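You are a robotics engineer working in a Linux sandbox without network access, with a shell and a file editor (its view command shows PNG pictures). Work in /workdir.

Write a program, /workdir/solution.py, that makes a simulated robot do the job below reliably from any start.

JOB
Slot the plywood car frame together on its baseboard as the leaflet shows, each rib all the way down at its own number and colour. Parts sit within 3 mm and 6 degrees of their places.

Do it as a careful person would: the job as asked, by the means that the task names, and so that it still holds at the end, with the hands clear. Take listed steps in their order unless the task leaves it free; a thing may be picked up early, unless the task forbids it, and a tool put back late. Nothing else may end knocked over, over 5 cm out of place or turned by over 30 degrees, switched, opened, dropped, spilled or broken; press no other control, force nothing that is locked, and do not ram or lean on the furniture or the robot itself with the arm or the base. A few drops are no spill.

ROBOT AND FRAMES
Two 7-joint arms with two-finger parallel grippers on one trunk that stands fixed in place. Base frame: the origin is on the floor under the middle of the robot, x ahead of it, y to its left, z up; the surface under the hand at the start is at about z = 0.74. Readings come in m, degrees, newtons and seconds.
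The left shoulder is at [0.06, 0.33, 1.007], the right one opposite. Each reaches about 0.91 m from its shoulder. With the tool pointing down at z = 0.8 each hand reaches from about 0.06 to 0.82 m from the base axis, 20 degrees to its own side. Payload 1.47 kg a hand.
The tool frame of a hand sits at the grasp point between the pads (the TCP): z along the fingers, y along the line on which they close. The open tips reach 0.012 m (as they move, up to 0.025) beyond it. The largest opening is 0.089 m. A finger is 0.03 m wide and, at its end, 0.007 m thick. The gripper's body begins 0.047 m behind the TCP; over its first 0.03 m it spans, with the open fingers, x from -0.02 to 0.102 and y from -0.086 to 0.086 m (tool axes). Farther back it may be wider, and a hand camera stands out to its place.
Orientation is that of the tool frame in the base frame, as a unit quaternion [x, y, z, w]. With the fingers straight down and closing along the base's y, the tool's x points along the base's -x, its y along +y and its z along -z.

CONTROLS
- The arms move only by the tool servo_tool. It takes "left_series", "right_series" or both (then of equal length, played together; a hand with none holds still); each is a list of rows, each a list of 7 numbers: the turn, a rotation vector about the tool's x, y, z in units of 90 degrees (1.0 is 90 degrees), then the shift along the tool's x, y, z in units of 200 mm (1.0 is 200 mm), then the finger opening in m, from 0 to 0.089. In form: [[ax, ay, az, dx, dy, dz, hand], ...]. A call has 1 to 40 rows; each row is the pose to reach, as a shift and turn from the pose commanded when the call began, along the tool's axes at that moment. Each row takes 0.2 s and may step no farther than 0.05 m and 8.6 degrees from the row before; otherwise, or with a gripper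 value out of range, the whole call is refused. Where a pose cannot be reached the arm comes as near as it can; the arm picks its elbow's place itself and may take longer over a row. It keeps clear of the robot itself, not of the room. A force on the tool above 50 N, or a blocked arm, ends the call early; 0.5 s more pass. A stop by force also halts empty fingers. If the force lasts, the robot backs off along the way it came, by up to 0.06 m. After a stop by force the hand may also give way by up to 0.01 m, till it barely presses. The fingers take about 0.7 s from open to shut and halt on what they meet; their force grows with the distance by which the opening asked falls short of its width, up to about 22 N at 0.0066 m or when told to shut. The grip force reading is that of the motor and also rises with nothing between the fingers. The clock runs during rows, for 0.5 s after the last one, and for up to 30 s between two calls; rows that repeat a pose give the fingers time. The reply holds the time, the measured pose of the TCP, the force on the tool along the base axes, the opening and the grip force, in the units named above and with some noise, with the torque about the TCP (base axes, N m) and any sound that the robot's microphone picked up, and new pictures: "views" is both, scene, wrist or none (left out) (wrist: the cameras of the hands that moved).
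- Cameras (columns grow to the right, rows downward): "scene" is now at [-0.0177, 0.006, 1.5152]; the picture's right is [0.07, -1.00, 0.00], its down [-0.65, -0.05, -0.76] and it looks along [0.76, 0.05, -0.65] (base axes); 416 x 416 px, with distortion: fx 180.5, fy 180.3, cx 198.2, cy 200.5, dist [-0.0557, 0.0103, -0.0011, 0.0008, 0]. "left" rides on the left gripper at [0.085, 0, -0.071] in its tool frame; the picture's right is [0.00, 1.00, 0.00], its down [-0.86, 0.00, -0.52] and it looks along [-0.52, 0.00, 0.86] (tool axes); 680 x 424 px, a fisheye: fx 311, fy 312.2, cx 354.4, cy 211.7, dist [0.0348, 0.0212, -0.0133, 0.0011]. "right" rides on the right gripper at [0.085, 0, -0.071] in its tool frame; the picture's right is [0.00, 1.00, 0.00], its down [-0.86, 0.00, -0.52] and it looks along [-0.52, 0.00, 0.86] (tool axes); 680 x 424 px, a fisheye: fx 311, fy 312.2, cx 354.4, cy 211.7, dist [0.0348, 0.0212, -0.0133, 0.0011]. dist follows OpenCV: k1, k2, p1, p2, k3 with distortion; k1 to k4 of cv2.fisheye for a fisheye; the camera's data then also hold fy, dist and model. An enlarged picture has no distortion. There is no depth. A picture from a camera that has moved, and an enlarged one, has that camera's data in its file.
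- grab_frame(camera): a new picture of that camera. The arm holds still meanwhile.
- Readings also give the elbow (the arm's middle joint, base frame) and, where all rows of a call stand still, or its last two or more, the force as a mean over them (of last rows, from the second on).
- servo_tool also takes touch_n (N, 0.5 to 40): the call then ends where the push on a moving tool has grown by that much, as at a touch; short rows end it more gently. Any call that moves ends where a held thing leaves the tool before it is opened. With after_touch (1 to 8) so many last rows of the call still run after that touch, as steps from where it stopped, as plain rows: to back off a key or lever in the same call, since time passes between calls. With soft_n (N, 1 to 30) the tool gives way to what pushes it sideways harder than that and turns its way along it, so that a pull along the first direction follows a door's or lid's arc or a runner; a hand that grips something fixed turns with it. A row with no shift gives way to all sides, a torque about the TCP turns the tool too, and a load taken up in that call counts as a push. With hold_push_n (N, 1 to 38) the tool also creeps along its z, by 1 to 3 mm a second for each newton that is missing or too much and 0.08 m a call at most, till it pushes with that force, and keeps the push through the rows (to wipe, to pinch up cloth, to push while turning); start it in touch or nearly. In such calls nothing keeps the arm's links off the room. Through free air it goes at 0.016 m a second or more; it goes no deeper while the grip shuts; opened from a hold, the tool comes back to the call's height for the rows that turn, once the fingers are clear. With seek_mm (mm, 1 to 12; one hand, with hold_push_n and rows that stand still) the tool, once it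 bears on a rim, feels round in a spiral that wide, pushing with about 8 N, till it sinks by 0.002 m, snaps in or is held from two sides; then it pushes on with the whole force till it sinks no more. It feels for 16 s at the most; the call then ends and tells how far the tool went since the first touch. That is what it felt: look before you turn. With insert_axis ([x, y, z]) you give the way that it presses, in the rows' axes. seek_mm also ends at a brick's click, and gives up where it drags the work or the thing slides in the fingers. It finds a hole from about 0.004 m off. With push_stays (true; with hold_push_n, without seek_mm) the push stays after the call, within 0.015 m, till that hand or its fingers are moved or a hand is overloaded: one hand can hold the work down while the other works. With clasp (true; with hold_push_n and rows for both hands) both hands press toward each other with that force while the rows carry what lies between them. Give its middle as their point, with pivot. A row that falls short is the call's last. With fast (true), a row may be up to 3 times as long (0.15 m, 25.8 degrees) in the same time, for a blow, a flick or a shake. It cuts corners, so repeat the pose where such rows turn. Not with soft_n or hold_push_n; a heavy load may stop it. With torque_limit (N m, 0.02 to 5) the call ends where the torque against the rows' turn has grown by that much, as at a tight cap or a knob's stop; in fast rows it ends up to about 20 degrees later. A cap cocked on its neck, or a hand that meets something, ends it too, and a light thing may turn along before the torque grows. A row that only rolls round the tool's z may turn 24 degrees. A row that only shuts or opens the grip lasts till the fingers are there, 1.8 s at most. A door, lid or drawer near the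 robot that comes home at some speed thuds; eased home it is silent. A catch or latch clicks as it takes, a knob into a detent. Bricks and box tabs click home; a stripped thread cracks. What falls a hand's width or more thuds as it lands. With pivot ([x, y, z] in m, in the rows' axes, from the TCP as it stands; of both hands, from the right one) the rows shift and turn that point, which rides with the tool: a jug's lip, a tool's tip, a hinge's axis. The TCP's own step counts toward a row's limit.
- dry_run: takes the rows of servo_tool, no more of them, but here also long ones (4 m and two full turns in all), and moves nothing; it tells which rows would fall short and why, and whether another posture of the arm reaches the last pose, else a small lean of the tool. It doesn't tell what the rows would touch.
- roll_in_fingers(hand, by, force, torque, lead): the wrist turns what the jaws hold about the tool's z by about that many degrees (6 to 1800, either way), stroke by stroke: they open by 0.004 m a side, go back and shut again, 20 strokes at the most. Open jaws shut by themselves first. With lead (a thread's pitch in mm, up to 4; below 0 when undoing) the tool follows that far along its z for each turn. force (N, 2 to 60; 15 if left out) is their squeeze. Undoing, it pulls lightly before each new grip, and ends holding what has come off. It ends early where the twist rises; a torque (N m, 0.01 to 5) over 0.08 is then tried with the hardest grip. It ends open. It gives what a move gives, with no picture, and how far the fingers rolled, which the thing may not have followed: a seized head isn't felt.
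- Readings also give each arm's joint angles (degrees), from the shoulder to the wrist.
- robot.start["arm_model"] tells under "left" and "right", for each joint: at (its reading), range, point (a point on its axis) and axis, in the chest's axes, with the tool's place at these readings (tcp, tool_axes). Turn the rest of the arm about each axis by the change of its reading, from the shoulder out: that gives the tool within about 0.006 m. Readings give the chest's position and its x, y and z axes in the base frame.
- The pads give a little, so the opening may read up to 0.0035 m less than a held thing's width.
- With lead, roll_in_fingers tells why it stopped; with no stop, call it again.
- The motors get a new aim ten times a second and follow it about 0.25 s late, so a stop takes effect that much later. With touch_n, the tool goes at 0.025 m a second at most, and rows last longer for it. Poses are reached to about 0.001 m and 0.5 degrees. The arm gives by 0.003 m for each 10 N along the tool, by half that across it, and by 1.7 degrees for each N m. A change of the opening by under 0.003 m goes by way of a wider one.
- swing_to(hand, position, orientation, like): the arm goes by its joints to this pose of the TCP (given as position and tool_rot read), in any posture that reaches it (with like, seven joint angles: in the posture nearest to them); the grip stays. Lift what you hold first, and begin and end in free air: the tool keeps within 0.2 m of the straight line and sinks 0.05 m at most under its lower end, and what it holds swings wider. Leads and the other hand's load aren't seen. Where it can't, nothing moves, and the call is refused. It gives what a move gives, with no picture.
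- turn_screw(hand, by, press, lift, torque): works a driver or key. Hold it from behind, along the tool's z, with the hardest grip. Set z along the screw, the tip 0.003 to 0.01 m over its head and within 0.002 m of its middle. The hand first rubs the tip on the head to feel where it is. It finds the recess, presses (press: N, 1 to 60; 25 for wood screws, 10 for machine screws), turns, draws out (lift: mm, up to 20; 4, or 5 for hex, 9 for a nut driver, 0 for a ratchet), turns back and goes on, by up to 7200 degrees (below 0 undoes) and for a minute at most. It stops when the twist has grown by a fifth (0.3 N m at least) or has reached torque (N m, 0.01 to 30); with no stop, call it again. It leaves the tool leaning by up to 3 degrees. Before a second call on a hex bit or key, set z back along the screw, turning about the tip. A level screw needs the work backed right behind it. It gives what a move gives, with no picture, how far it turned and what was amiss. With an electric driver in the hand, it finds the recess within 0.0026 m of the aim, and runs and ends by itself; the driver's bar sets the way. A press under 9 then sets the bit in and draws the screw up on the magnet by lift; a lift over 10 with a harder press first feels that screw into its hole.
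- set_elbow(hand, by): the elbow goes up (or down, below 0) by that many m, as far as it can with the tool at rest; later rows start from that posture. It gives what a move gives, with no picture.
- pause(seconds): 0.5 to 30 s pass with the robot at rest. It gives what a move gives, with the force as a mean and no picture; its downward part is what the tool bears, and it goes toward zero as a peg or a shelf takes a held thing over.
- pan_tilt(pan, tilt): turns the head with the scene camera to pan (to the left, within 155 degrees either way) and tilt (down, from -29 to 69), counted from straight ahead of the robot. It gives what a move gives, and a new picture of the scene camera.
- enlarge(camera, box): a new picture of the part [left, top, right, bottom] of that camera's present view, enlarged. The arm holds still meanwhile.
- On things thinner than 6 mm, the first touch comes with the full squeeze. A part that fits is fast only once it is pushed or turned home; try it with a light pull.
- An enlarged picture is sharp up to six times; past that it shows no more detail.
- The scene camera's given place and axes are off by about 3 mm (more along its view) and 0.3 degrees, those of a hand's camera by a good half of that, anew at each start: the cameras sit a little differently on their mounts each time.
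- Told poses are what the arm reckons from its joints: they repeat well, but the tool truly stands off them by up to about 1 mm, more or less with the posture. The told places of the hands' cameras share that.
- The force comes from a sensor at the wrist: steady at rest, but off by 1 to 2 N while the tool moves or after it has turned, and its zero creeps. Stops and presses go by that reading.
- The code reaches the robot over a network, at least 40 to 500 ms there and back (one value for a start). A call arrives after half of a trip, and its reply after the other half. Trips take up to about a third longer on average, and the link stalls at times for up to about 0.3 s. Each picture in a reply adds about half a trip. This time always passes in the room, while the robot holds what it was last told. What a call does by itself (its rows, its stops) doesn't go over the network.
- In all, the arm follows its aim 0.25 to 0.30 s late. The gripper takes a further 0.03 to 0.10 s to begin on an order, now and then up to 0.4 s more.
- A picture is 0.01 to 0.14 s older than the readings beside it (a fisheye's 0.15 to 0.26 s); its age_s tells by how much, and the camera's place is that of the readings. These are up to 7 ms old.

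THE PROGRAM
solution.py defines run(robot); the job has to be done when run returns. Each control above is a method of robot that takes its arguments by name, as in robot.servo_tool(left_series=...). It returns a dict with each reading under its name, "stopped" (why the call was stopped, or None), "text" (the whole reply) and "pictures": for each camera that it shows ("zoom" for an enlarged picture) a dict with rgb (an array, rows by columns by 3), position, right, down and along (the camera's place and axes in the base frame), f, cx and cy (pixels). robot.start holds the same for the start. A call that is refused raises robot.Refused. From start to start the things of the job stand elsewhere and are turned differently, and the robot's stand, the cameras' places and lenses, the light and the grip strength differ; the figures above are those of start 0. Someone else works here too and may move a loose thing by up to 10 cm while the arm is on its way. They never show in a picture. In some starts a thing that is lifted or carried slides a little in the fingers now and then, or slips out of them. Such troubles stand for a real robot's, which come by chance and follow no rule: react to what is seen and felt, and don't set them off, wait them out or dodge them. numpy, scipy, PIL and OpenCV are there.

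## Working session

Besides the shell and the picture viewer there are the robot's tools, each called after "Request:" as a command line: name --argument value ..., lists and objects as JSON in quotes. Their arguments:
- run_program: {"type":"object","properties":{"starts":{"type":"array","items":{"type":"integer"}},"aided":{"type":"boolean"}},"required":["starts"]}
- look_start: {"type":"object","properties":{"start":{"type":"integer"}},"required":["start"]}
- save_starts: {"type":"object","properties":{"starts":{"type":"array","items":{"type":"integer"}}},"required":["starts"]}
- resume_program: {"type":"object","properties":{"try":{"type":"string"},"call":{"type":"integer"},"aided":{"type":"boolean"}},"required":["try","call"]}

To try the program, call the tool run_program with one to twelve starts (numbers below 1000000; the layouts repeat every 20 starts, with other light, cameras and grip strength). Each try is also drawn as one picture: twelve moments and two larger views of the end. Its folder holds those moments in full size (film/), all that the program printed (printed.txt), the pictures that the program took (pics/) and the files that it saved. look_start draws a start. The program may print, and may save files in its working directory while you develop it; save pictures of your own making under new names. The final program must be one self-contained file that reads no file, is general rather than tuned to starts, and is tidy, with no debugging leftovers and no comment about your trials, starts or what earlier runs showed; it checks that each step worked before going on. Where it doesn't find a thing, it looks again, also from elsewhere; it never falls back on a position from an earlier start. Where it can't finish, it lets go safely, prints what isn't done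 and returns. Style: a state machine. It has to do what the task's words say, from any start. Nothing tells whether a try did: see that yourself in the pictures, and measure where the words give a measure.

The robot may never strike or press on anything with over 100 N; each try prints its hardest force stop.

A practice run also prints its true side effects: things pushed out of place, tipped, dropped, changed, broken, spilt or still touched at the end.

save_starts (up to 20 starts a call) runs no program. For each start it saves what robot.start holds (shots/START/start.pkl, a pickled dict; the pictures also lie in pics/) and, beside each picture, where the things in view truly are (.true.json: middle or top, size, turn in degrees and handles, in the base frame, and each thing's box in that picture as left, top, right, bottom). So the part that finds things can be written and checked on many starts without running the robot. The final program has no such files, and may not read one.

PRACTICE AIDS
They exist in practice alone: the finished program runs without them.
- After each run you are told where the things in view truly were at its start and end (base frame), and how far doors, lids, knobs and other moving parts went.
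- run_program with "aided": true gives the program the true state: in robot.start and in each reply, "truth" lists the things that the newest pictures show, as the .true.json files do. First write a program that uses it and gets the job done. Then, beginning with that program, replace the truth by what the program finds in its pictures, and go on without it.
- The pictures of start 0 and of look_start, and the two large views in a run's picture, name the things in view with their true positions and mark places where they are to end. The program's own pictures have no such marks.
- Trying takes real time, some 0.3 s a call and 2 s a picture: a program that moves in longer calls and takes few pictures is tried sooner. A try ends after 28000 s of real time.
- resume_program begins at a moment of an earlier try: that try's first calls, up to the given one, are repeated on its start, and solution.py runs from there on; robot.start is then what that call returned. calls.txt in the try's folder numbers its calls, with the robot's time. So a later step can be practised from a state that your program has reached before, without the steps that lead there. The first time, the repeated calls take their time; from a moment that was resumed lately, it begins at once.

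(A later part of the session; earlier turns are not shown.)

View /workdir/v/a.png

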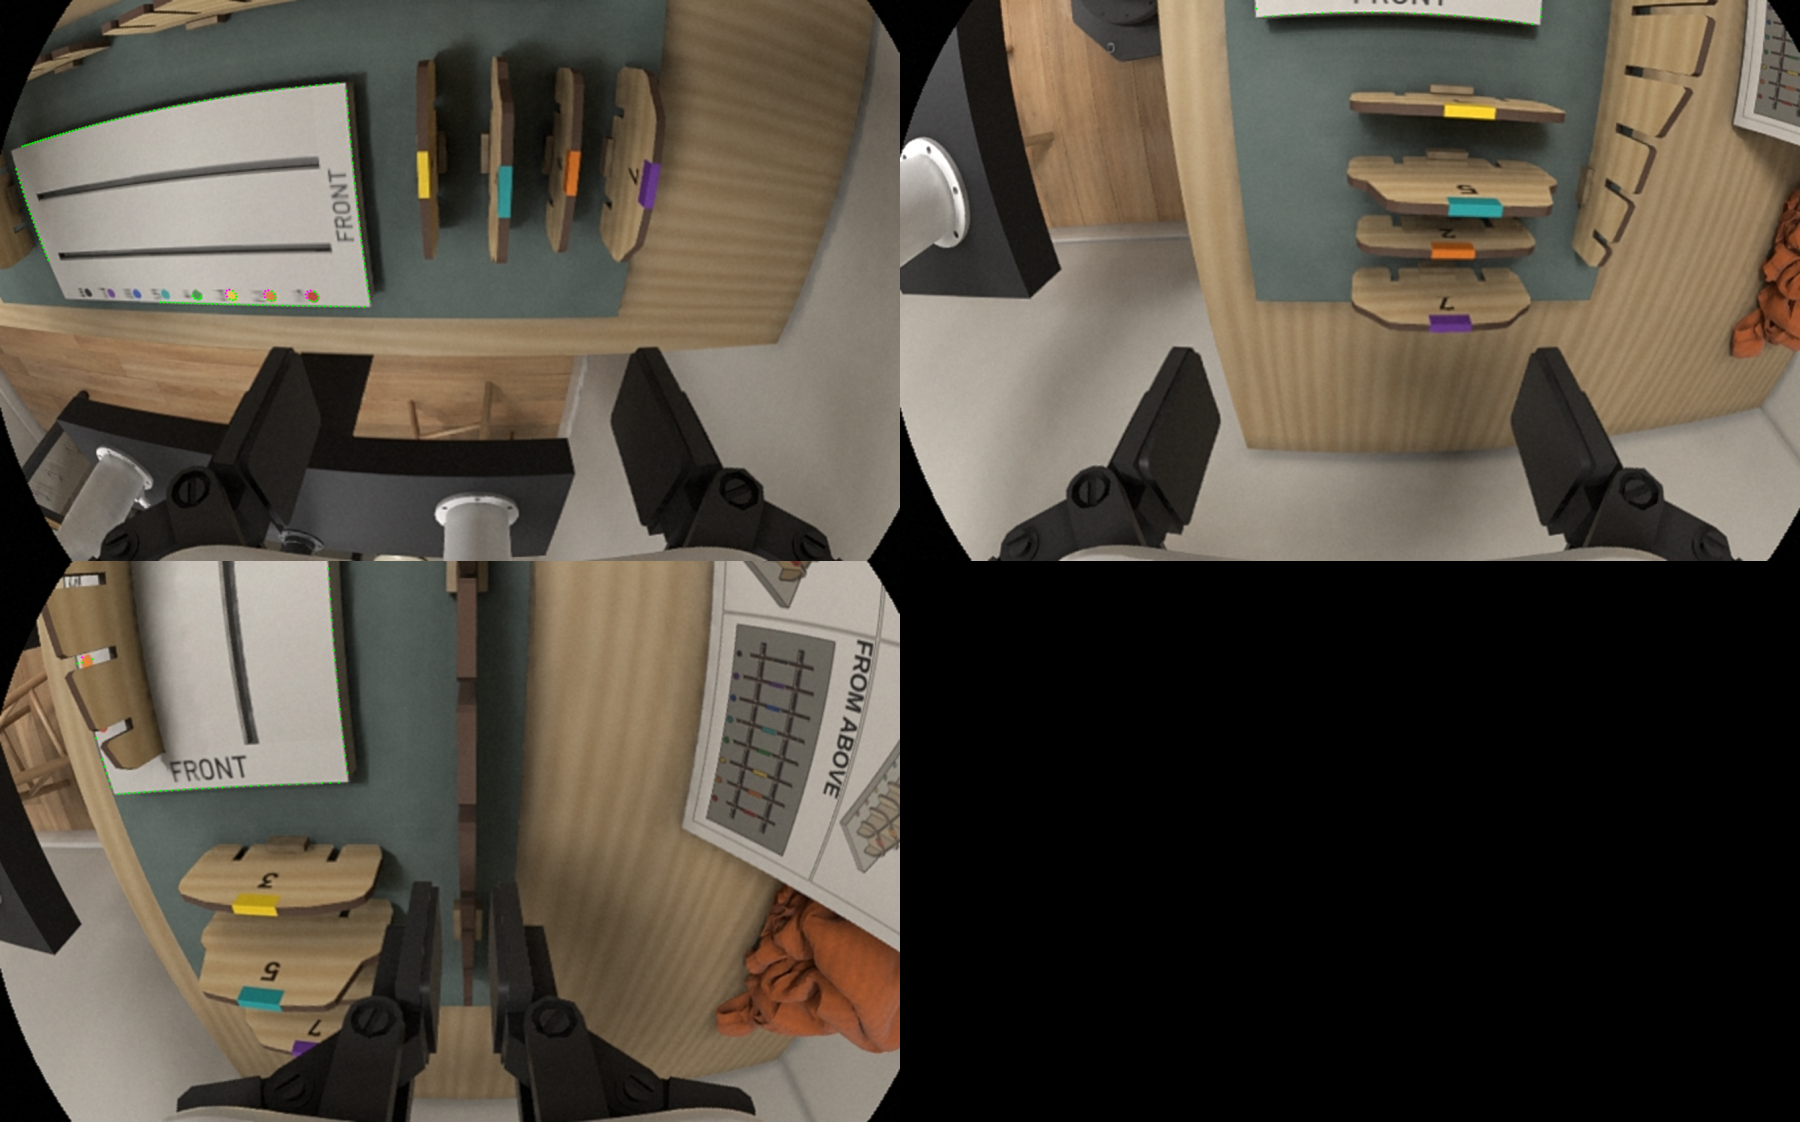

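```bash
cd /workdir; ls; ls src; wc -l src/*; cat src/head.py src/head0.py src/geom.py src/arm.py
```

```text
devio.py
devlib.py
devlib2.py
dv.py
kin.py
mk_aided.py
mock0.py
pics
reach.py
rect.py
runs
sheet.py
shots
solution.py
src
start0
t0.py
t1.py
t2.py
t3.py
t4.py
tab.py
v
aided0.py
aided1.py
arm.py
fit.py
geom.py
head.py
head0.py
kit.py
shape.py
view.py
   93 src/aided0.py
  125 src/aided1.py
  143 src/arm.py
  122 src/fit.py
   64 src/geom.py
   14 src/head.py
    8 src/head0.py
   40 src/kit.py
  115 src/shape.py
   73 src/view.py
  797 total
import math

import cv2
import numpy as np
from scipy.spatial.transform import Rotation

LEAST_ELBOW_BEND = math.radians(30)
OPEN_WIDE = 0.089
FREE_STRIDE = 0.045
MAT_TOP=0.752
BOARD_TOP=0.772
class Trouble(Exception): pass
GRAZING = 0.06
FAINTEST_EDGE = 0.04
import math
import cv2
import numpy as np
from scipy.spatial.transform import Rotation
LEAST_ELBOW_BEND = math.radians(30)
OPEN_WIDE = 0.089
FREE_STRIDE = 0.045
class Trouble(Exception): pass
# ---------------------------------------------------------------- poses

def pose(position=(0.0, 0.0, 0.0), turn=(0.0, 0.0, 0.0)):
    """A 4 x 4 pose from a position and a rotation vector in radians."""
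    matrix = np.eye(4)
    matrix[:3, :3] = cv2.Rodrigues(np.asarray(turn, float))[0]
    matrix[:3, 3] = position
    return matrix


def level(x, y, z, yaw=0.0):
    return pose((x, y, z), (0.0, 0.0, yaw))


def inv(matrix):
    result = np.eye(4)
    result[:3, :3] = matrix[:3, :3].T
    result[:3, 3] = -matrix[:3, :3].T @ matrix[:3, 3]
    return result


def apply(matrix, points):
    return np.asarray(points, float) @ matrix[:3, :3].T + matrix[:3, 3]


def moved(matrix, shift):
    """The pose shifted along the base axes."""
    return pose(shift) @ matrix


def raised(matrix, height):
    return moved(matrix, (0.0, 0.0, height))


def at_height(matrix, z):
    return raised(matrix, z - matrix[2, 3])


def turn_of(matrix):
    return Rotation.from_matrix(matrix[:3, :3]).as_rotvec()


def yaw_of(matrix):
    return math.atan2(matrix[1, 0], matrix[0, 0])


def gap(a, b):
    """Distance (m) and angle (degrees) between two poses."""
    return np.linalg.norm(a[:3, 3] - b[:3, 3]), math.degrees(np.linalg.norm(turn_of(inv(a) @ b)))


def between(a, b, share):
    result = a @ pose(turn=turn_of(inv(a) @ b) * share)
    result[:3, 3] = a[:3, 3] + share * (b[:3, 3] - a[:3, 3])
    return result


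def pointing_down(position, yaw_deg, lean_deg=0.0):
    """A tool pose with the fingers down.

    At yaw 0 the camera is on the far side of the hand. A lean tips the wrist away from the camera.
    """
    return (pose(position, (0.0, 0.0, math.radians(yaw_deg)))
            @ pose(turn=(0.0, -math.radians(lean_deg), 0.0)) @ pose(turn=(math.pi, 0.0, 0.0)))
# ---------------------------------------------------------------- arms

class Kinematics:
    """Forward and inverse kinematics of one arm, from the model that the robot gives."""

    def __init__(self, start, side):
        model = start["arm_model"][side]
        chest, axes = np.array(start["chest position"]), np.array(start["chest axes"])
        self.home = np.radians(model["at"])
        self.limits = np.radians(model["range"])
        self.points = np.array(model["point"]) @ axes + chest
        self.axes = np.array(model["axis"]) @ axes
        self.axes /= np.linalg.norm(self.axes, axis=1)[:, None]
        self.tool = pose(np.array(model["tcp"]) @ axes + chest)
        self.tool[:3, :3] = Rotation.from_matrix((np.array(model["tool_axes"]) @ axes).T).as_matrix()

    def forward(self, joints):
        """The tool's pose, and a point on each joint's axis with that axis."""
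        chain, points, axes = np.eye(4), [], []
        for point, axis, angle in zip(self.points, self.axes, joints - self.home):
            points.append(chain[:3, :3] @ point + chain[:3, 3])
            axes.append(chain[:3, :3] @ axis)
            link = pose(turn=axis * angle)
            link[:3, 3] = point - link[:3, :3] @ point
            chain = chain @ link
        return chain @ self.tool, np.array(points), np.array(axes)

    def inverse(self, target):
        """Joint angles with the elbow straight over the line of reach, or None if out of easy reach."""
        reach = target[:3, 3] - 0.25 * target[:3, 2] - self.points[0]
        bearing = math.atan2(reach[1], reach[0])
        spin = (bearing - yaw_of(target) + math.pi) % (2 * math.pi) - math.pi
        sense = np.sign(self.axes[0][2])
        joints = np.array([bearing * sense, 0.4, 0.0, 1.5, 0.0, 1.0, spin * sense])
        for _ in range(40):
            tool, points, axes = self.forward(joints)
            error = np.r_[target[:3, 3] - tool[:3, 3], 0.3 * turn_of(target @ inv(tool))]
            if np.linalg.norm(error) < 1e-4:
                inside = np.all((joints > self.limits[:, 0] + 0.1) & (joints < self.limits[:, 1] - 0.1))
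                return joints if inside and joints[3] > LEAST_ELBOW_BEND else None
            jacobian = np.vstack([np.cross(axes, tool[:3, 3] - points).T, 0.3 * axes.T])
            jacobian[:, 2] = 0.0
            step = jacobian.T @ np.linalg.solve(jacobian @ jacobian.T + 1e-5 * np.eye(6), error)
            joints = joints + step * min(1.0, 0.4 / np.abs(step).max())
        return None


class Arm:
    """One arm: keeps track of its commanded pose and turns paths into rows."""

    def __init__(self, robot, side):
        self.robot, self.side = robot, side
        self.outward = 1.0 if side == "left" else -1.0
        self.kinematics = Kinematics(robot.start, side)
        self.opening = OPEN_WIDE
        self.read(robot.start)
        self.aim = self.pose.copy()

    def read(self, reply):
        self.pose = pose(reply[self.side + "_position"],
                         Rotation.from_quat(reply[self.side + "_tool_rot"]).as_rotvec())
        self.force = np.array(reply[self.side + "_wrist_force"])
        self.torque = np.array(reply[self.side + "_torque"])
        self.width = reply[self.side + "_grip_width"]
        self.joints = np.radians(reply[self.side + "_joint angles"])

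    def reaches(self, *targets):
        return all(self.kinematics.inverse(target) is not None for target in targets)

    def elbow_tilt(self):
        """How far the plane of upper arm and forearm leans from upright, in degrees."""
        return abs(math.degrees(math.asin(self.kinematics.forward(self.joints)[2][3][2])))

    def swing(self, target):
        """Goes by the joints, through free air, to the posture that keeps the elbow tucked in."""
        joints = self.kinematics.inverse(target)
        if joints is None:
            raise Trouble(f"the {self.side} arm cannot reach its next place")
        reply = self.robot.swing_to(
            hand=self.side, position=target[:3, 3].tolist(), like=np.degrees(joints).tolist(),
            orientation=Rotation.from_matrix(target[:3, :3]).as_quat().tolist())
        self.read(reply)
        self.aim = self.pose.copy() if reply["stopped"] else target.copy()
        if reply["stopped"]:
            raise Trouble(f"the {self.side} arm was stopped: {reply['stopped']}")

    def steps(self, legs):
        """The poses of the rows along straight legs, each given as (pose, longest row)."""
        poses, last = [], self.aim
        for target, stride in legs:
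            distance, angle = gap(last, target)
            count = max(1, math.ceil(max(distance / stride, angle / 7.0) - 1e-6))
            poses += [between(last, target, (k + 1) / count) for k in range(count)]
            last = target
        return poses

    def play(self, poses, **options):
        """Runs rows through the poses. Returns False if the robot stopped them early."""
        for first in range(0, len(poses), 40):
            batch, back = poses[first:first + 40], inv(self.aim)
            rows = [[*(turn_of(back @ p) / (math.pi / 2)).tolist(), *((back @ p)[:3, 3] / 0.2).tolist(),
                     self.opening] for p in batch]
            reply = self.robot.servo_tool(**{self.side + "_series": rows}, **options)
            self.read(reply)
            if reply["stopped"]:
                if "on the row's line" in reply["stopped"]:
                    self.aim = self.nearest_on([self.aim] + batch)
                else:
                    self.aim = self.pose.copy()
                return False
            self.aim = batch[-1].copy()
        return True

    def nearest_on(self, poses):
        """The pose along the rows that lies nearest to where the tool is."""
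        found = []
        for a, b in zip(poses, poses[1:]):
            line = b[:3, 3] - a[:3, 3]
            share = (self.pose[:3, 3] - a[:3, 3]) @ line / max(line @ line, 1e-12)
            found.append(between(a, b, min(1.0, max(0.0, share))))
        return min(found, key=lambda p: np.linalg.norm(p[:3, 3] - self.pose[:3, 3]))

    def move(self, *targets, stride=FREE_STRIDE, opening=None):
        """Goes through free air by way of the poses, easing into the last one."""
        if opening is not None:
            self.opening = opening
        poses = self.steps([(target, stride) for target in targets])
        before = poses[-2] if len(poses) > 1 else self.aim
        if gap(before, poses[-1])[0] > 0.012:
            poses.insert(-1, between(before, poses[-1], 0.75))
        if not self.play(poses):
            raise Trouble(f"the {self.side} arm was stopped on its way")
        distance, angle = gap(self.aim, self.pose)
        if distance > 0.003 or angle > 1.2:
            self.aim = self.pose.copy()

    def feel(self, legs, force):
        """Goes along the legs till the push grows by that force. Returns True at a touch."""
        return not self.play(self.steps(legs), touch_n=force)

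    def grip(self, opening):
        self.opening = opening
        self.play([self.aim])
```

```bash
cd /workdir; cat src/kit.py src/shape.py src/view.py src/fit.py
```

```text
# ---------------------------------------------------------------- the kit

MM = 0.001
COLOURS = ("red", "orange", "yellow", "green", "teal", "blue", "purple", "black")
PLY = 6 * MM
GROOVE_X, GROOVE_DEPTH = 34 * MM, 8 * MM
STATIONS = np.arange(-140, 141, 40) * MM
DOT_X, DOT_RADIUS = -78 * MM, 5.5 * MM
TAPE_HALF, TAPE_DROP = 13.5 * MM, 11 * MM

# The upper half-outline of each rib in mm, from its side to its crown.
RIB_SHOULDERS = {
    "red": [(54, 29), (51, 37), (44, 42.4), (34, 45.3), (17, 47)],
    "orange": [(62, 39), (59, 47), (52, 52.2), (34, 55.3), (17, 57)],
    "yellow": [(65, 44), (62, 52), (55, 57.4), (34, 63.2), (17, 65)],
    "green": [(66, 44), (63, 52), (54, 59.2), (45, 82), (39, 86.5), (17, 89)],
    "teal": [(67, 44), (64, 52), (55, 59.2), (45, 89), (39, 93.5), (17, 96)],
    "blue": [(68, 44), (65, 52), (56, 59.2), (45, 83), (39, 87.5), (17, 90)],
    "purple": [(66, 44), (63, 52), (54, 59.2), (45, 68), (39, 72.7), (17, 75)],
    "black": [(58, 44), (55, 52), (48, 57.4), (34, 62.3), (17, 64)],
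}
# The top line of a side profile in mm, from its front to its rear, before the slots are cut.
PROFILE_TOP = [(165, 34), (159, 44), (145.25, 50.5), (134.75, 54.7), (105.25, 62), (94.75, 65), (65.25, 70.5),
               (54.75, 74.5), (25.25, 91), (14.75, 95.5), (-14.75, 100.5), (-25.25, 101), (-54.75, 97),
               (-65.25, 94), (-94.75, 82.5), (-105.25, 79.5), (-134.75, 71), (-145.25, 67), (-159, 60), (-165, 46)]


def rib_outline(colour):
    shoulder = RIB_SHOULDERS[colour]
    side = shoulder[0][0]
    half = [(28.75, 0), (30.75, 3.5), (30.75, 20), (37.25, 20), (37.25, 3.5), (39.25, 0),
            (side - 5, 0), (side, 12)] + shoulder
    return np.array(half + [(-x, z) for x, z in reversed(half)]) * MM


def profile_outline():
    points = [(-165, 1.5), (-163.5, 0), (163.5, 0), (165, 1.5)] + PROFILE_TOP[:2]
    for (x0, z0), (x1, z1) in zip(PROFILE_TOP[2:-2:2], PROFILE_TOP[3:-2:2]):
        points += [(x0, z0), (x0 - 2, z0 - 3), (x0 - 2, 28), (x1 + 2, 28), (x1 + 2, z1 - 3), (x1, z1)]
    return np.array(points + PROFILE_TOP[-2:]) * MM
# ---------------------------------------------------------------- shapes

# What an edge looks like: how much the step in red, green and blue toward its first face counts,
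# and how much any step in brightness counts.
WOOD_OUTLINE, RIM_OUTLINE, WOOD_TO_RIM, WHITE_OUTLINE, MARK_OUTLINE = range(5)
EDGE_LOOKS = np.array([(1.2, 0.0, -1.2, 0.4), (0.9, -0.3, -0.9, 0.6), (0.5, 0.5, 0.0, 0.0),
                       (0.0, 0.3, 0.7, 0.0), (0.0, 0.0, 0.0, 1.0)])


def unit(vectors):
    return vectors / np.maximum(np.linalg.norm(vectors, axis=-1, keepdims=True), 1e-12)


def spread(a, b, spacing, margin=0.0):
    """Points along a line, about that far apart and clear of its ends."""
    a, b = np.asarray(a, float), np.asarray(b, float)
    length = np.linalg.norm(b - a)
    count = max(1, round((length - 2 * margin) / spacing))
    shares = (margin + (np.arange(count) + 0.5) / count * (length - 2 * margin)) / length
    return a + shares[:, None] * (b - a)


class Shape:
    """A flat piece: an anticlockwise outline in its x-z plane, with a thickness along its y."""

    def __init__(self, outline, thickness):
        self.outline = np.asarray(outline, float)
        low, high = self.outline.min(0), self.outline.max(0)
        self.low = np.array([low[0], -thickness / 2, low[1]])
        self.high = np.array([high[0], thickness / 2, high[1]])
        self.middle = (self.low + self.high) / 2
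        self.corner = low - 20 * MM
        cells = np.zeros(np.ceil((high - low) / MM + 41).astype(int)[::-1] * 2, np.uint8)
        cv2.fillPoly(cells, [np.round((self.outline - self.corner) / MM * 32).astype(np.int32)], 1, shift=4)
        self.signed = (cv2.distanceTransform(1 - cells, cv2.DIST_L2, 5)
                       - cv2.distanceTransform(cells, cv2.DIST_L2, 5) * (cells > 0) + 0.75 * cells) * MM / 2
        self.edges = np.zeros((0, 21))

    def distance(self, points):
        """How far points in the shape's frame lie outside it; below 0 inside."""
        cell = np.round((points[..., ::2] - self.corner) / MM * 2)
        inside = np.clip(cell, 0, np.array(self.signed.shape[::-1]) - 1)
        flat = (self.signed[inside[..., 1].astype(int), inside[..., 0].astype(int)]
                + np.abs(cell - inside).max(-1) * MM / 2)
        return np.maximum(flat, np.abs(points[..., 1]) - self.high[1])

    def hides(self, eye, points, margin):
        """Which of the points the shape, grown by the margin, hides from the eye."""
        rays = points - eye
        rays = np.where(np.abs(rays) < 1e-9, 1e-9, rays)
        a, b = (self.low - margin - eye) / rays, (self.high + margin - eye) / rays
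        enter, leave = np.maximum(np.minimum(a, b).max(1), 0.0), np.minimum(np.maximum(a, b).min(1), 1.0)
        hidden = enter < leave
        shares = enter[hidden, None] + (leave - enter)[hidden, None] * np.linspace(0.03, 0.97, 9)
        hidden[hidden] = (self.distance(eye + shares[..., None] * rays[hidden, None]) < margin).any(1)
        return hidden

    def add_edge(self, points, first, second, into_first, into_second, looks):
        """An edge between two faces, given by their normals and the ways from the edge into them.

        looks is its appearance where the first face shows, where the second does, and where both do.
        """
        columns = [np.broadcast_to(column, points.shape)
                   for column in (points, np.cross(first, into_first), first, second, into_first, into_second, looks)]
        self.edges = np.vstack([self.edges, np.hstack(columns)])

    def sides(self):
        """The facets of the rim: start, end, direction and outward normal."""
        corners = np.insert(self.outline, 1, 0.0, axis=1)
        for a, b in zip(corners, np.roll(corners, -1, axis=0)):
            along = unit(b - a)
            yield a, b, along, np.array([along[2], 0.0, -along[0]])


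def plywood(outline, spacing, taped):
    shape = Shape(outline, PLY)
    across = np.array([0.0, 1.0, 0.0])
    sides = list(shape.sides())
    for (a, b, along, normal), (_, _, next_along, next_normal) in zip(sides, sides[1:] + sides[:1]):
        points = spread(a, b, spacing, 0.8 * MM)
        if taped:
            points = points[(np.abs(points[:, 0]) > TAPE_HALF + MM) | (points[:, 2] < shape.high[2] - MM)]
        for way in (across, -across):
            shape.add_edge(points + way * PLY / 2, way, normal, -normal, -way,
                           (WOOD_OUTLINE, RIM_OUTLINE, WOOD_TO_RIM))
        if next_along @ normal < 0:
            shape.add_edge(spread(b - across * PLY / 2, b + across * PLY / 2, 1.5 * MM, 0.8 * MM), normal,
                           next_normal, -along, next_along, (RIM_OUTLINE, RIM_OUTLINE, -1))
    return shape


def baseboard():
    half_width, half_length, height = 88 * MM, 190 * MM, 20 * MM
    shape = Shape([(-half_width, -height), (half_width, -height), (half_width, 0), (-half_width, 0)], 2 * half_length)
    up = np.array([0.0, 0.0, 1.0])
    corners = np.array([(-1, -1, 0), (1, -1, 0), (1, 1, 0), (-1, 1, 0)]) * (half_width, half_length, 0.0)
    for a, b in zip(corners, np.roll(corners, -1, axis=0)):
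        outward = np.cross(unit(b - a), up)
        shape.add_edge(spread(a, b, 5 * MM, 3 * MM), up, outward, -outward, -up, (WHITE_OUTLINE, -1, WHITE_OUTLINE))
    angles = np.linspace(0, 2 * math.pi, 10, endpoint=False)
    ring = np.c_[np.cos(angles), np.sin(angles), np.zeros(10)]
    for station in STATIONS:
        shape.add_edge(ring * DOT_RADIUS + (DOT_X, station, 0.0), up, up, ring, -ring, (-1, -1, WHITE_OUTLINE))
    return shape


def gripper(opening):
    """The room that the hand takes up, as (shape, pose in the tool frame)."""
    gap_y = opening / MM / 2
    tip = math.sqrt(55 ** 2 - (gap_y - 9) ** 2) - 30
    finger = [(gap_y, tip), (gap_y, tip - 40), (0, -42), (0, -70), (gap_y / 2 + 58, -70), (gap_y + 44, tip - 58),
              (gap_y + 34, tip - 54), (gap_y + 14, tip - 27), (gap_y + 8, tip)]
    pieces = [(Shape(np.array(finger) * MM, 32 * MM), pose(turn=(0.0, 0.0, way * math.pi / 2))) for way in (1, -1)]
    body = np.array([(-38, -160), (105, -160), (105, -85), (38, -75), (38, -47), (-38, -47)]) * MM
    return pieces + [(Shape(body, 104 * MM), np.eye(4))]
# ---------------------------------------------------------------- pictures

class Body:
    """Something rigid: pieces, each a (shape, pose in the body's frame), at a pose in the room."""

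    def __init__(self, shape, place=None):
        self.pieces = [(shape, np.eye(4))]
        self.shape = shape
        self.pose = place


class Camera:
    """What is known of a camera beyond the data that come with its pictures."""

    def __init__(self):
        self.pose = np.eye(4)
        self.white = np.ones(3)


class View:
    """A picture with the place of its camera. obstacles are (shape, pose) that may block the view."""

    def __init__(self, picture, camera, obstacles=()):
        self.data, self.camera, self.obstacles = picture, camera, list(obstacles)
        self.told = pose(picture["position"])
        axes = np.column_stack([picture["right"], picture["down"], picture["along"]])
        self.told[:3, :3] = Rotation.from_matrix(axes).as_matrix()
        self.rgb = cv2.GaussianBlur(picture["rgb"].astype(np.float32), (0, 0), 0.6)

    @property
    def pose(self):
        return self.told @ self.camera.pose

    def project(self, points):
        """The pixels of points in the room; -1 for those that the camera can't see."""
        local = apply(inv(self.pose), points)
        x, y, z = local[..., 0], local[..., 1], local[..., 2]
        data, radius = self.data, np.maximum(np.hypot(x, y), 1e-12)
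        angle = np.arctan2(radius, z)
        if data.get("model") == "fisheye":
            scale = angle * np.polyval([*data["dist"][3::-1], 1.0], angle ** 2) / radius
            u, v = x * scale, y * scale
        else:
            k1, k2, p1, p2, k3 = data.get("dist", np.zeros(5))
            x, y = x / np.maximum(z, 1e-6), y / np.maximum(z, 1e-6)
            square = np.minimum(x * x + y * y, 10.0)
            scale = np.polyval([k3, k2, k1, 1.0], square)
            u = x * scale + 2 * p1 * x * y + p2 * (square + 2 * x * x)
            v = y * scale + 2 * p2 * x * y + p1 * (square + 2 * y * y)
        pixels = np.stack([data["cx"] + data["f"] * u, data["cy"] + data.get("fy", data["f"]) * v], -1)
        pixels[angle > 1.08] = -1.0
        return pixels

    def shows(self, pixels, border=3):
        height, width = self.rgb.shape[:2]
        return np.all((pixels >= border) & (pixels < (width - border, height - border)), axis=-1)

    def sample(self, pixels, image=None):
        """The picture, or an image of its size, at a two-dimensional array of pixels."""
        return cv2.remap(self.rgb if image is None else image, pixels.astype(np.float32), None, cv2.INTER_LINEAR,
                         borderMode=cv2.BORDER_REPLICATE)

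    def sees(self, points, bodies, own=None):
        """Which points lie in the picture with nothing in front. own is the (body, piece) that they are on."""
        seen = self.shows(self.project(points))
        things = [(shape, place, 0.5 * MM) for shape, place in self.obstacles]
        things += [(shape, body.pose @ place, -0.6 * MM if (body, index) == own else 0.8 * MM)
                   for body in bodies for index, (shape, place) in enumerate(body.pieces)]
        eye = self.pose[:3, 3]
        for shape, place, margin in things:
            back = inv(place)
            seen[seen] = ~shape.hides(apply(back, eye), apply(back, points[seen]), margin)
        return seen
# ---------------------------------------------------------------- fitting outlines to pictures

class Outline:
    """The edges of a body that a view should show."""

    def __init__(self, view, body, bodies):
        self.view, self.body = view, body
        found = []
        for index, (shape, place) in enumerate(body.pieces):
            points, along, first, second, into_first, into_second, looks = np.split(shape.edges, 7, axis=1)
            sight = unit(apply(inv(body.pose @ place), view.pose[:3, 3]) - points)
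            facing = np.c_[(sight * first).sum(1), (sight * second).sum(1)]
            shown = facing > 0.0
            shown[:, 0] &= (facing[:, 0] > GRAZING) | ~shown[:, 1]
            shown[:, 1] &= (facing[:, 1] > GRAZING) | ~shown[:, 0]
            look = looks[np.arange(len(looks)), shown @ (1, 2) - 1].astype(int)
            keep = (facing.max(1) > GRAZING) & (look >= 0) & (np.abs((sight * along).sum(1)) < 0.95)
            keep[keep] = view.sees(apply(body.pose @ place, points[keep]), bodies, (body, index))
            inward = np.where(shown[:, :1], into_first, into_second)
            found.append(np.c_[apply(place, points), along @ place[:3, :3].T, inward @ place[:3, :3].T, look][keep])
        found = np.vstack(found)
        self.points, self.along, self.inward, self.look = found[:, :3], found[:, 3:6], found[:, 6:9], found[:, 9]

    def linearise(self):
        """The edges' pixels, their normals in the picture, and how those move with the points."""
        turn, points = self.body.pose[:3, :3], apply(self.body.pose, self.points)
        pixels = self.view.project(points + np.vstack([np.zeros(3), np.eye(3)])[:, None] * 1e-5)
        slope = np.moveaxis(pixels[1:] - pixels[0], 0, -1) / 1e-5
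        along = np.einsum("nij,nj->ni", slope, self.along @ turn.T)
        normals = unit(np.c_[-along[:, 1], along[:, 0]])
        slope = np.einsum("ni,nij->nj", normals, slope)
        sign = np.where((slope * (self.inward @ turn.T)).sum(1) < 0, -1.0, 1.0)[:, None]
        return pixels[0], normals * sign, slope * sign

    def search(self, reach):
        """Looks for each edge within that distance, across it."""
        pixels, normals, slope = self.linearise()
        step = np.maximum(np.linalg.norm(slope, axis=1) * reach / 10, 0.45)
        offsets = np.arange(-14, 15)
        line = pixels[:, None] + (step[:, None] * offsets)[..., None] * normals[:, None]
        sideways = np.c_[-normals[:, 1], normals[:, 0]][:, None] * 0.8
        colours = (self.view.sample(line + sideways) + self.view.sample(line - sideways)) / 2
        kernel = np.arange(-4, 5) * np.exp(-np.arange(-4, 5) ** 2 / 3.4)
        change = np.lib.stride_tricks.sliding_window_view(colours, 9, axis=1) @ (2 * kernel / np.abs(kernel).sum())
        change /= colours.mean(1, keepdims=True) + 15.0
        look = EDGE_LOOKS[self.look.astype(int)]
        strength = (change * look[:, None, :3]).sum(2) + np.linalg.norm(change, axis=2) * look[:, 3:] / 1.7
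        left, middle, right = strength[:, :-2], strength[:, 1:-1], strength[:, 2:]
        peak = (middle > left) & (middle >= right) & (middle > FAINTEST_EDGE)
        merit = np.where(peak, np.sqrt(np.abs(middle)) * np.exp(-(offsets[5:-5] / 9.0) ** 2), 0.0)
        rows, best = np.arange(len(merit)), merit.argmax(1)
        left, middle, right = left[rows, best], middle[rows, best], right[rows, best]
        shift = offsets[5 + best] + np.clip(0.5 * (right - left) / np.maximum(2 * middle - left - right, 1e-9), -1, 1)
        self.found = pixels + (shift * step)[:, None] * normals
        self.weight = np.where(peak[rows, best] & self.view.shows(self.found), np.minimum(middle / 0.2, 1.0), 0.0)

    def misfit(self):
        """How far the found edges lie from the outline in pixels, the pixels per metre, and the slopes."""
        pixels, normals, slope = self.linearise()
        return ((self.found - pixels) * normals).sum(1), np.linalg.norm(slope, axis=1), slope


class Loose:
    """A body or camera whose pose is to be fitted: how far it may be off along and about its own axes."""

    def __init__(self, thing, shift_mm, turn_deg, pivot=(0.0, 0.0, 0.0)):
        self.thing, self.pivot = thing, pose(pivot)
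        self.spread = np.r_[np.multiply(shift_mm, np.ones(3)) * MM, np.radians(turn_deg) * np.ones(3)] + 1e-7
        self.expected = thing.pose @ self.pivot

    def drift(self):
        change = inv(self.expected) @ self.thing.pose @ self.pivot
        return np.r_[change[:3, 3], turn_of(change)]

    def slopes(self, outline, slope):
        """How the outline's edges move across themselves with each of the six freedoms."""
        if self.thing is outline.body:
            frame, sign = self.thing.pose @ self.pivot, 1.0
        elif self.thing is outline.view.camera:
            frame, sign = outline.view.pose, -1.0
        else:
            return np.zeros((len(slope), 6))
        slope = sign * slope @ frame[:3, :3]
        return np.c_[slope, np.cross(apply(inv(frame) @ outline.body.pose, outline.points), slope)]


def fit(views, targets, loose, bodies, reaches=(4.0, 2.5, 1.5, 1.0)):
    """Moves the loose things till the targets' edges lie on the edges in the views.

    Returns for each target the share of its edges that were found in place, and their number.
    """
    prior = np.concatenate([item.spread for item in loose]) ** -2
    for turn, reach in enumerate(reaches):
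        if turn % 2 == 0:
            outlines = [Outline(view, body, bodies) for view in views for body in targets]
            outlines = [outline for outline in outlines if len(outline.points)]
        for outline in outlines:
            outline.search(reach * MM)
        for softness in (0.6, 0.35, 0.2):
            normal, pull = np.diag(prior), -prior * np.concatenate([item.drift() for item in loose])
            for outline in outlines:
                error, scale, slope = outline.misfit()
                noise = np.hypot(0.7, scale * 0.25 * MM)
                weight = outline.weight / (1 + (error / np.maximum(scale * reach * MM * softness, 0.5)) ** 2) ** 2
                slopes = np.hstack([item.slopes(outline, slope) for item in loose])
                normal += slopes.T @ (slopes * (weight / noise ** 2)[:, None])
                pull += slopes.T @ (error * weight / noise ** 2)
            doubt = np.linalg.inv(normal)
            for item, step in zip(loose, (doubt @ pull).reshape(-1, 6)):
                item.thing.pose = item.thing.pose @ item.pivot @ pose(step[:3], step[3:]) @ inv(item.pivot)
    for item, variance in zip(loose, np.diag(doubt).reshape(-1, 6)):
        item.doubt = np.sqrt(variance)
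    results = []
    for body in targets:
        hits = [np.zeros(0)]
        for outline in (outline for outline in outlines if outline.body is body):
            error, scale, _ = outline.misfit()
            hits.append((outline.weight > 0) & (np.abs(error) < np.maximum(0.9, scale * 0.5 * MM)))
        hits = np.concatenate(hits)
        results.append((hits.sum() / (len(hits) + 5), len(hits)))
    fit.outlines = outlines
    return results
```

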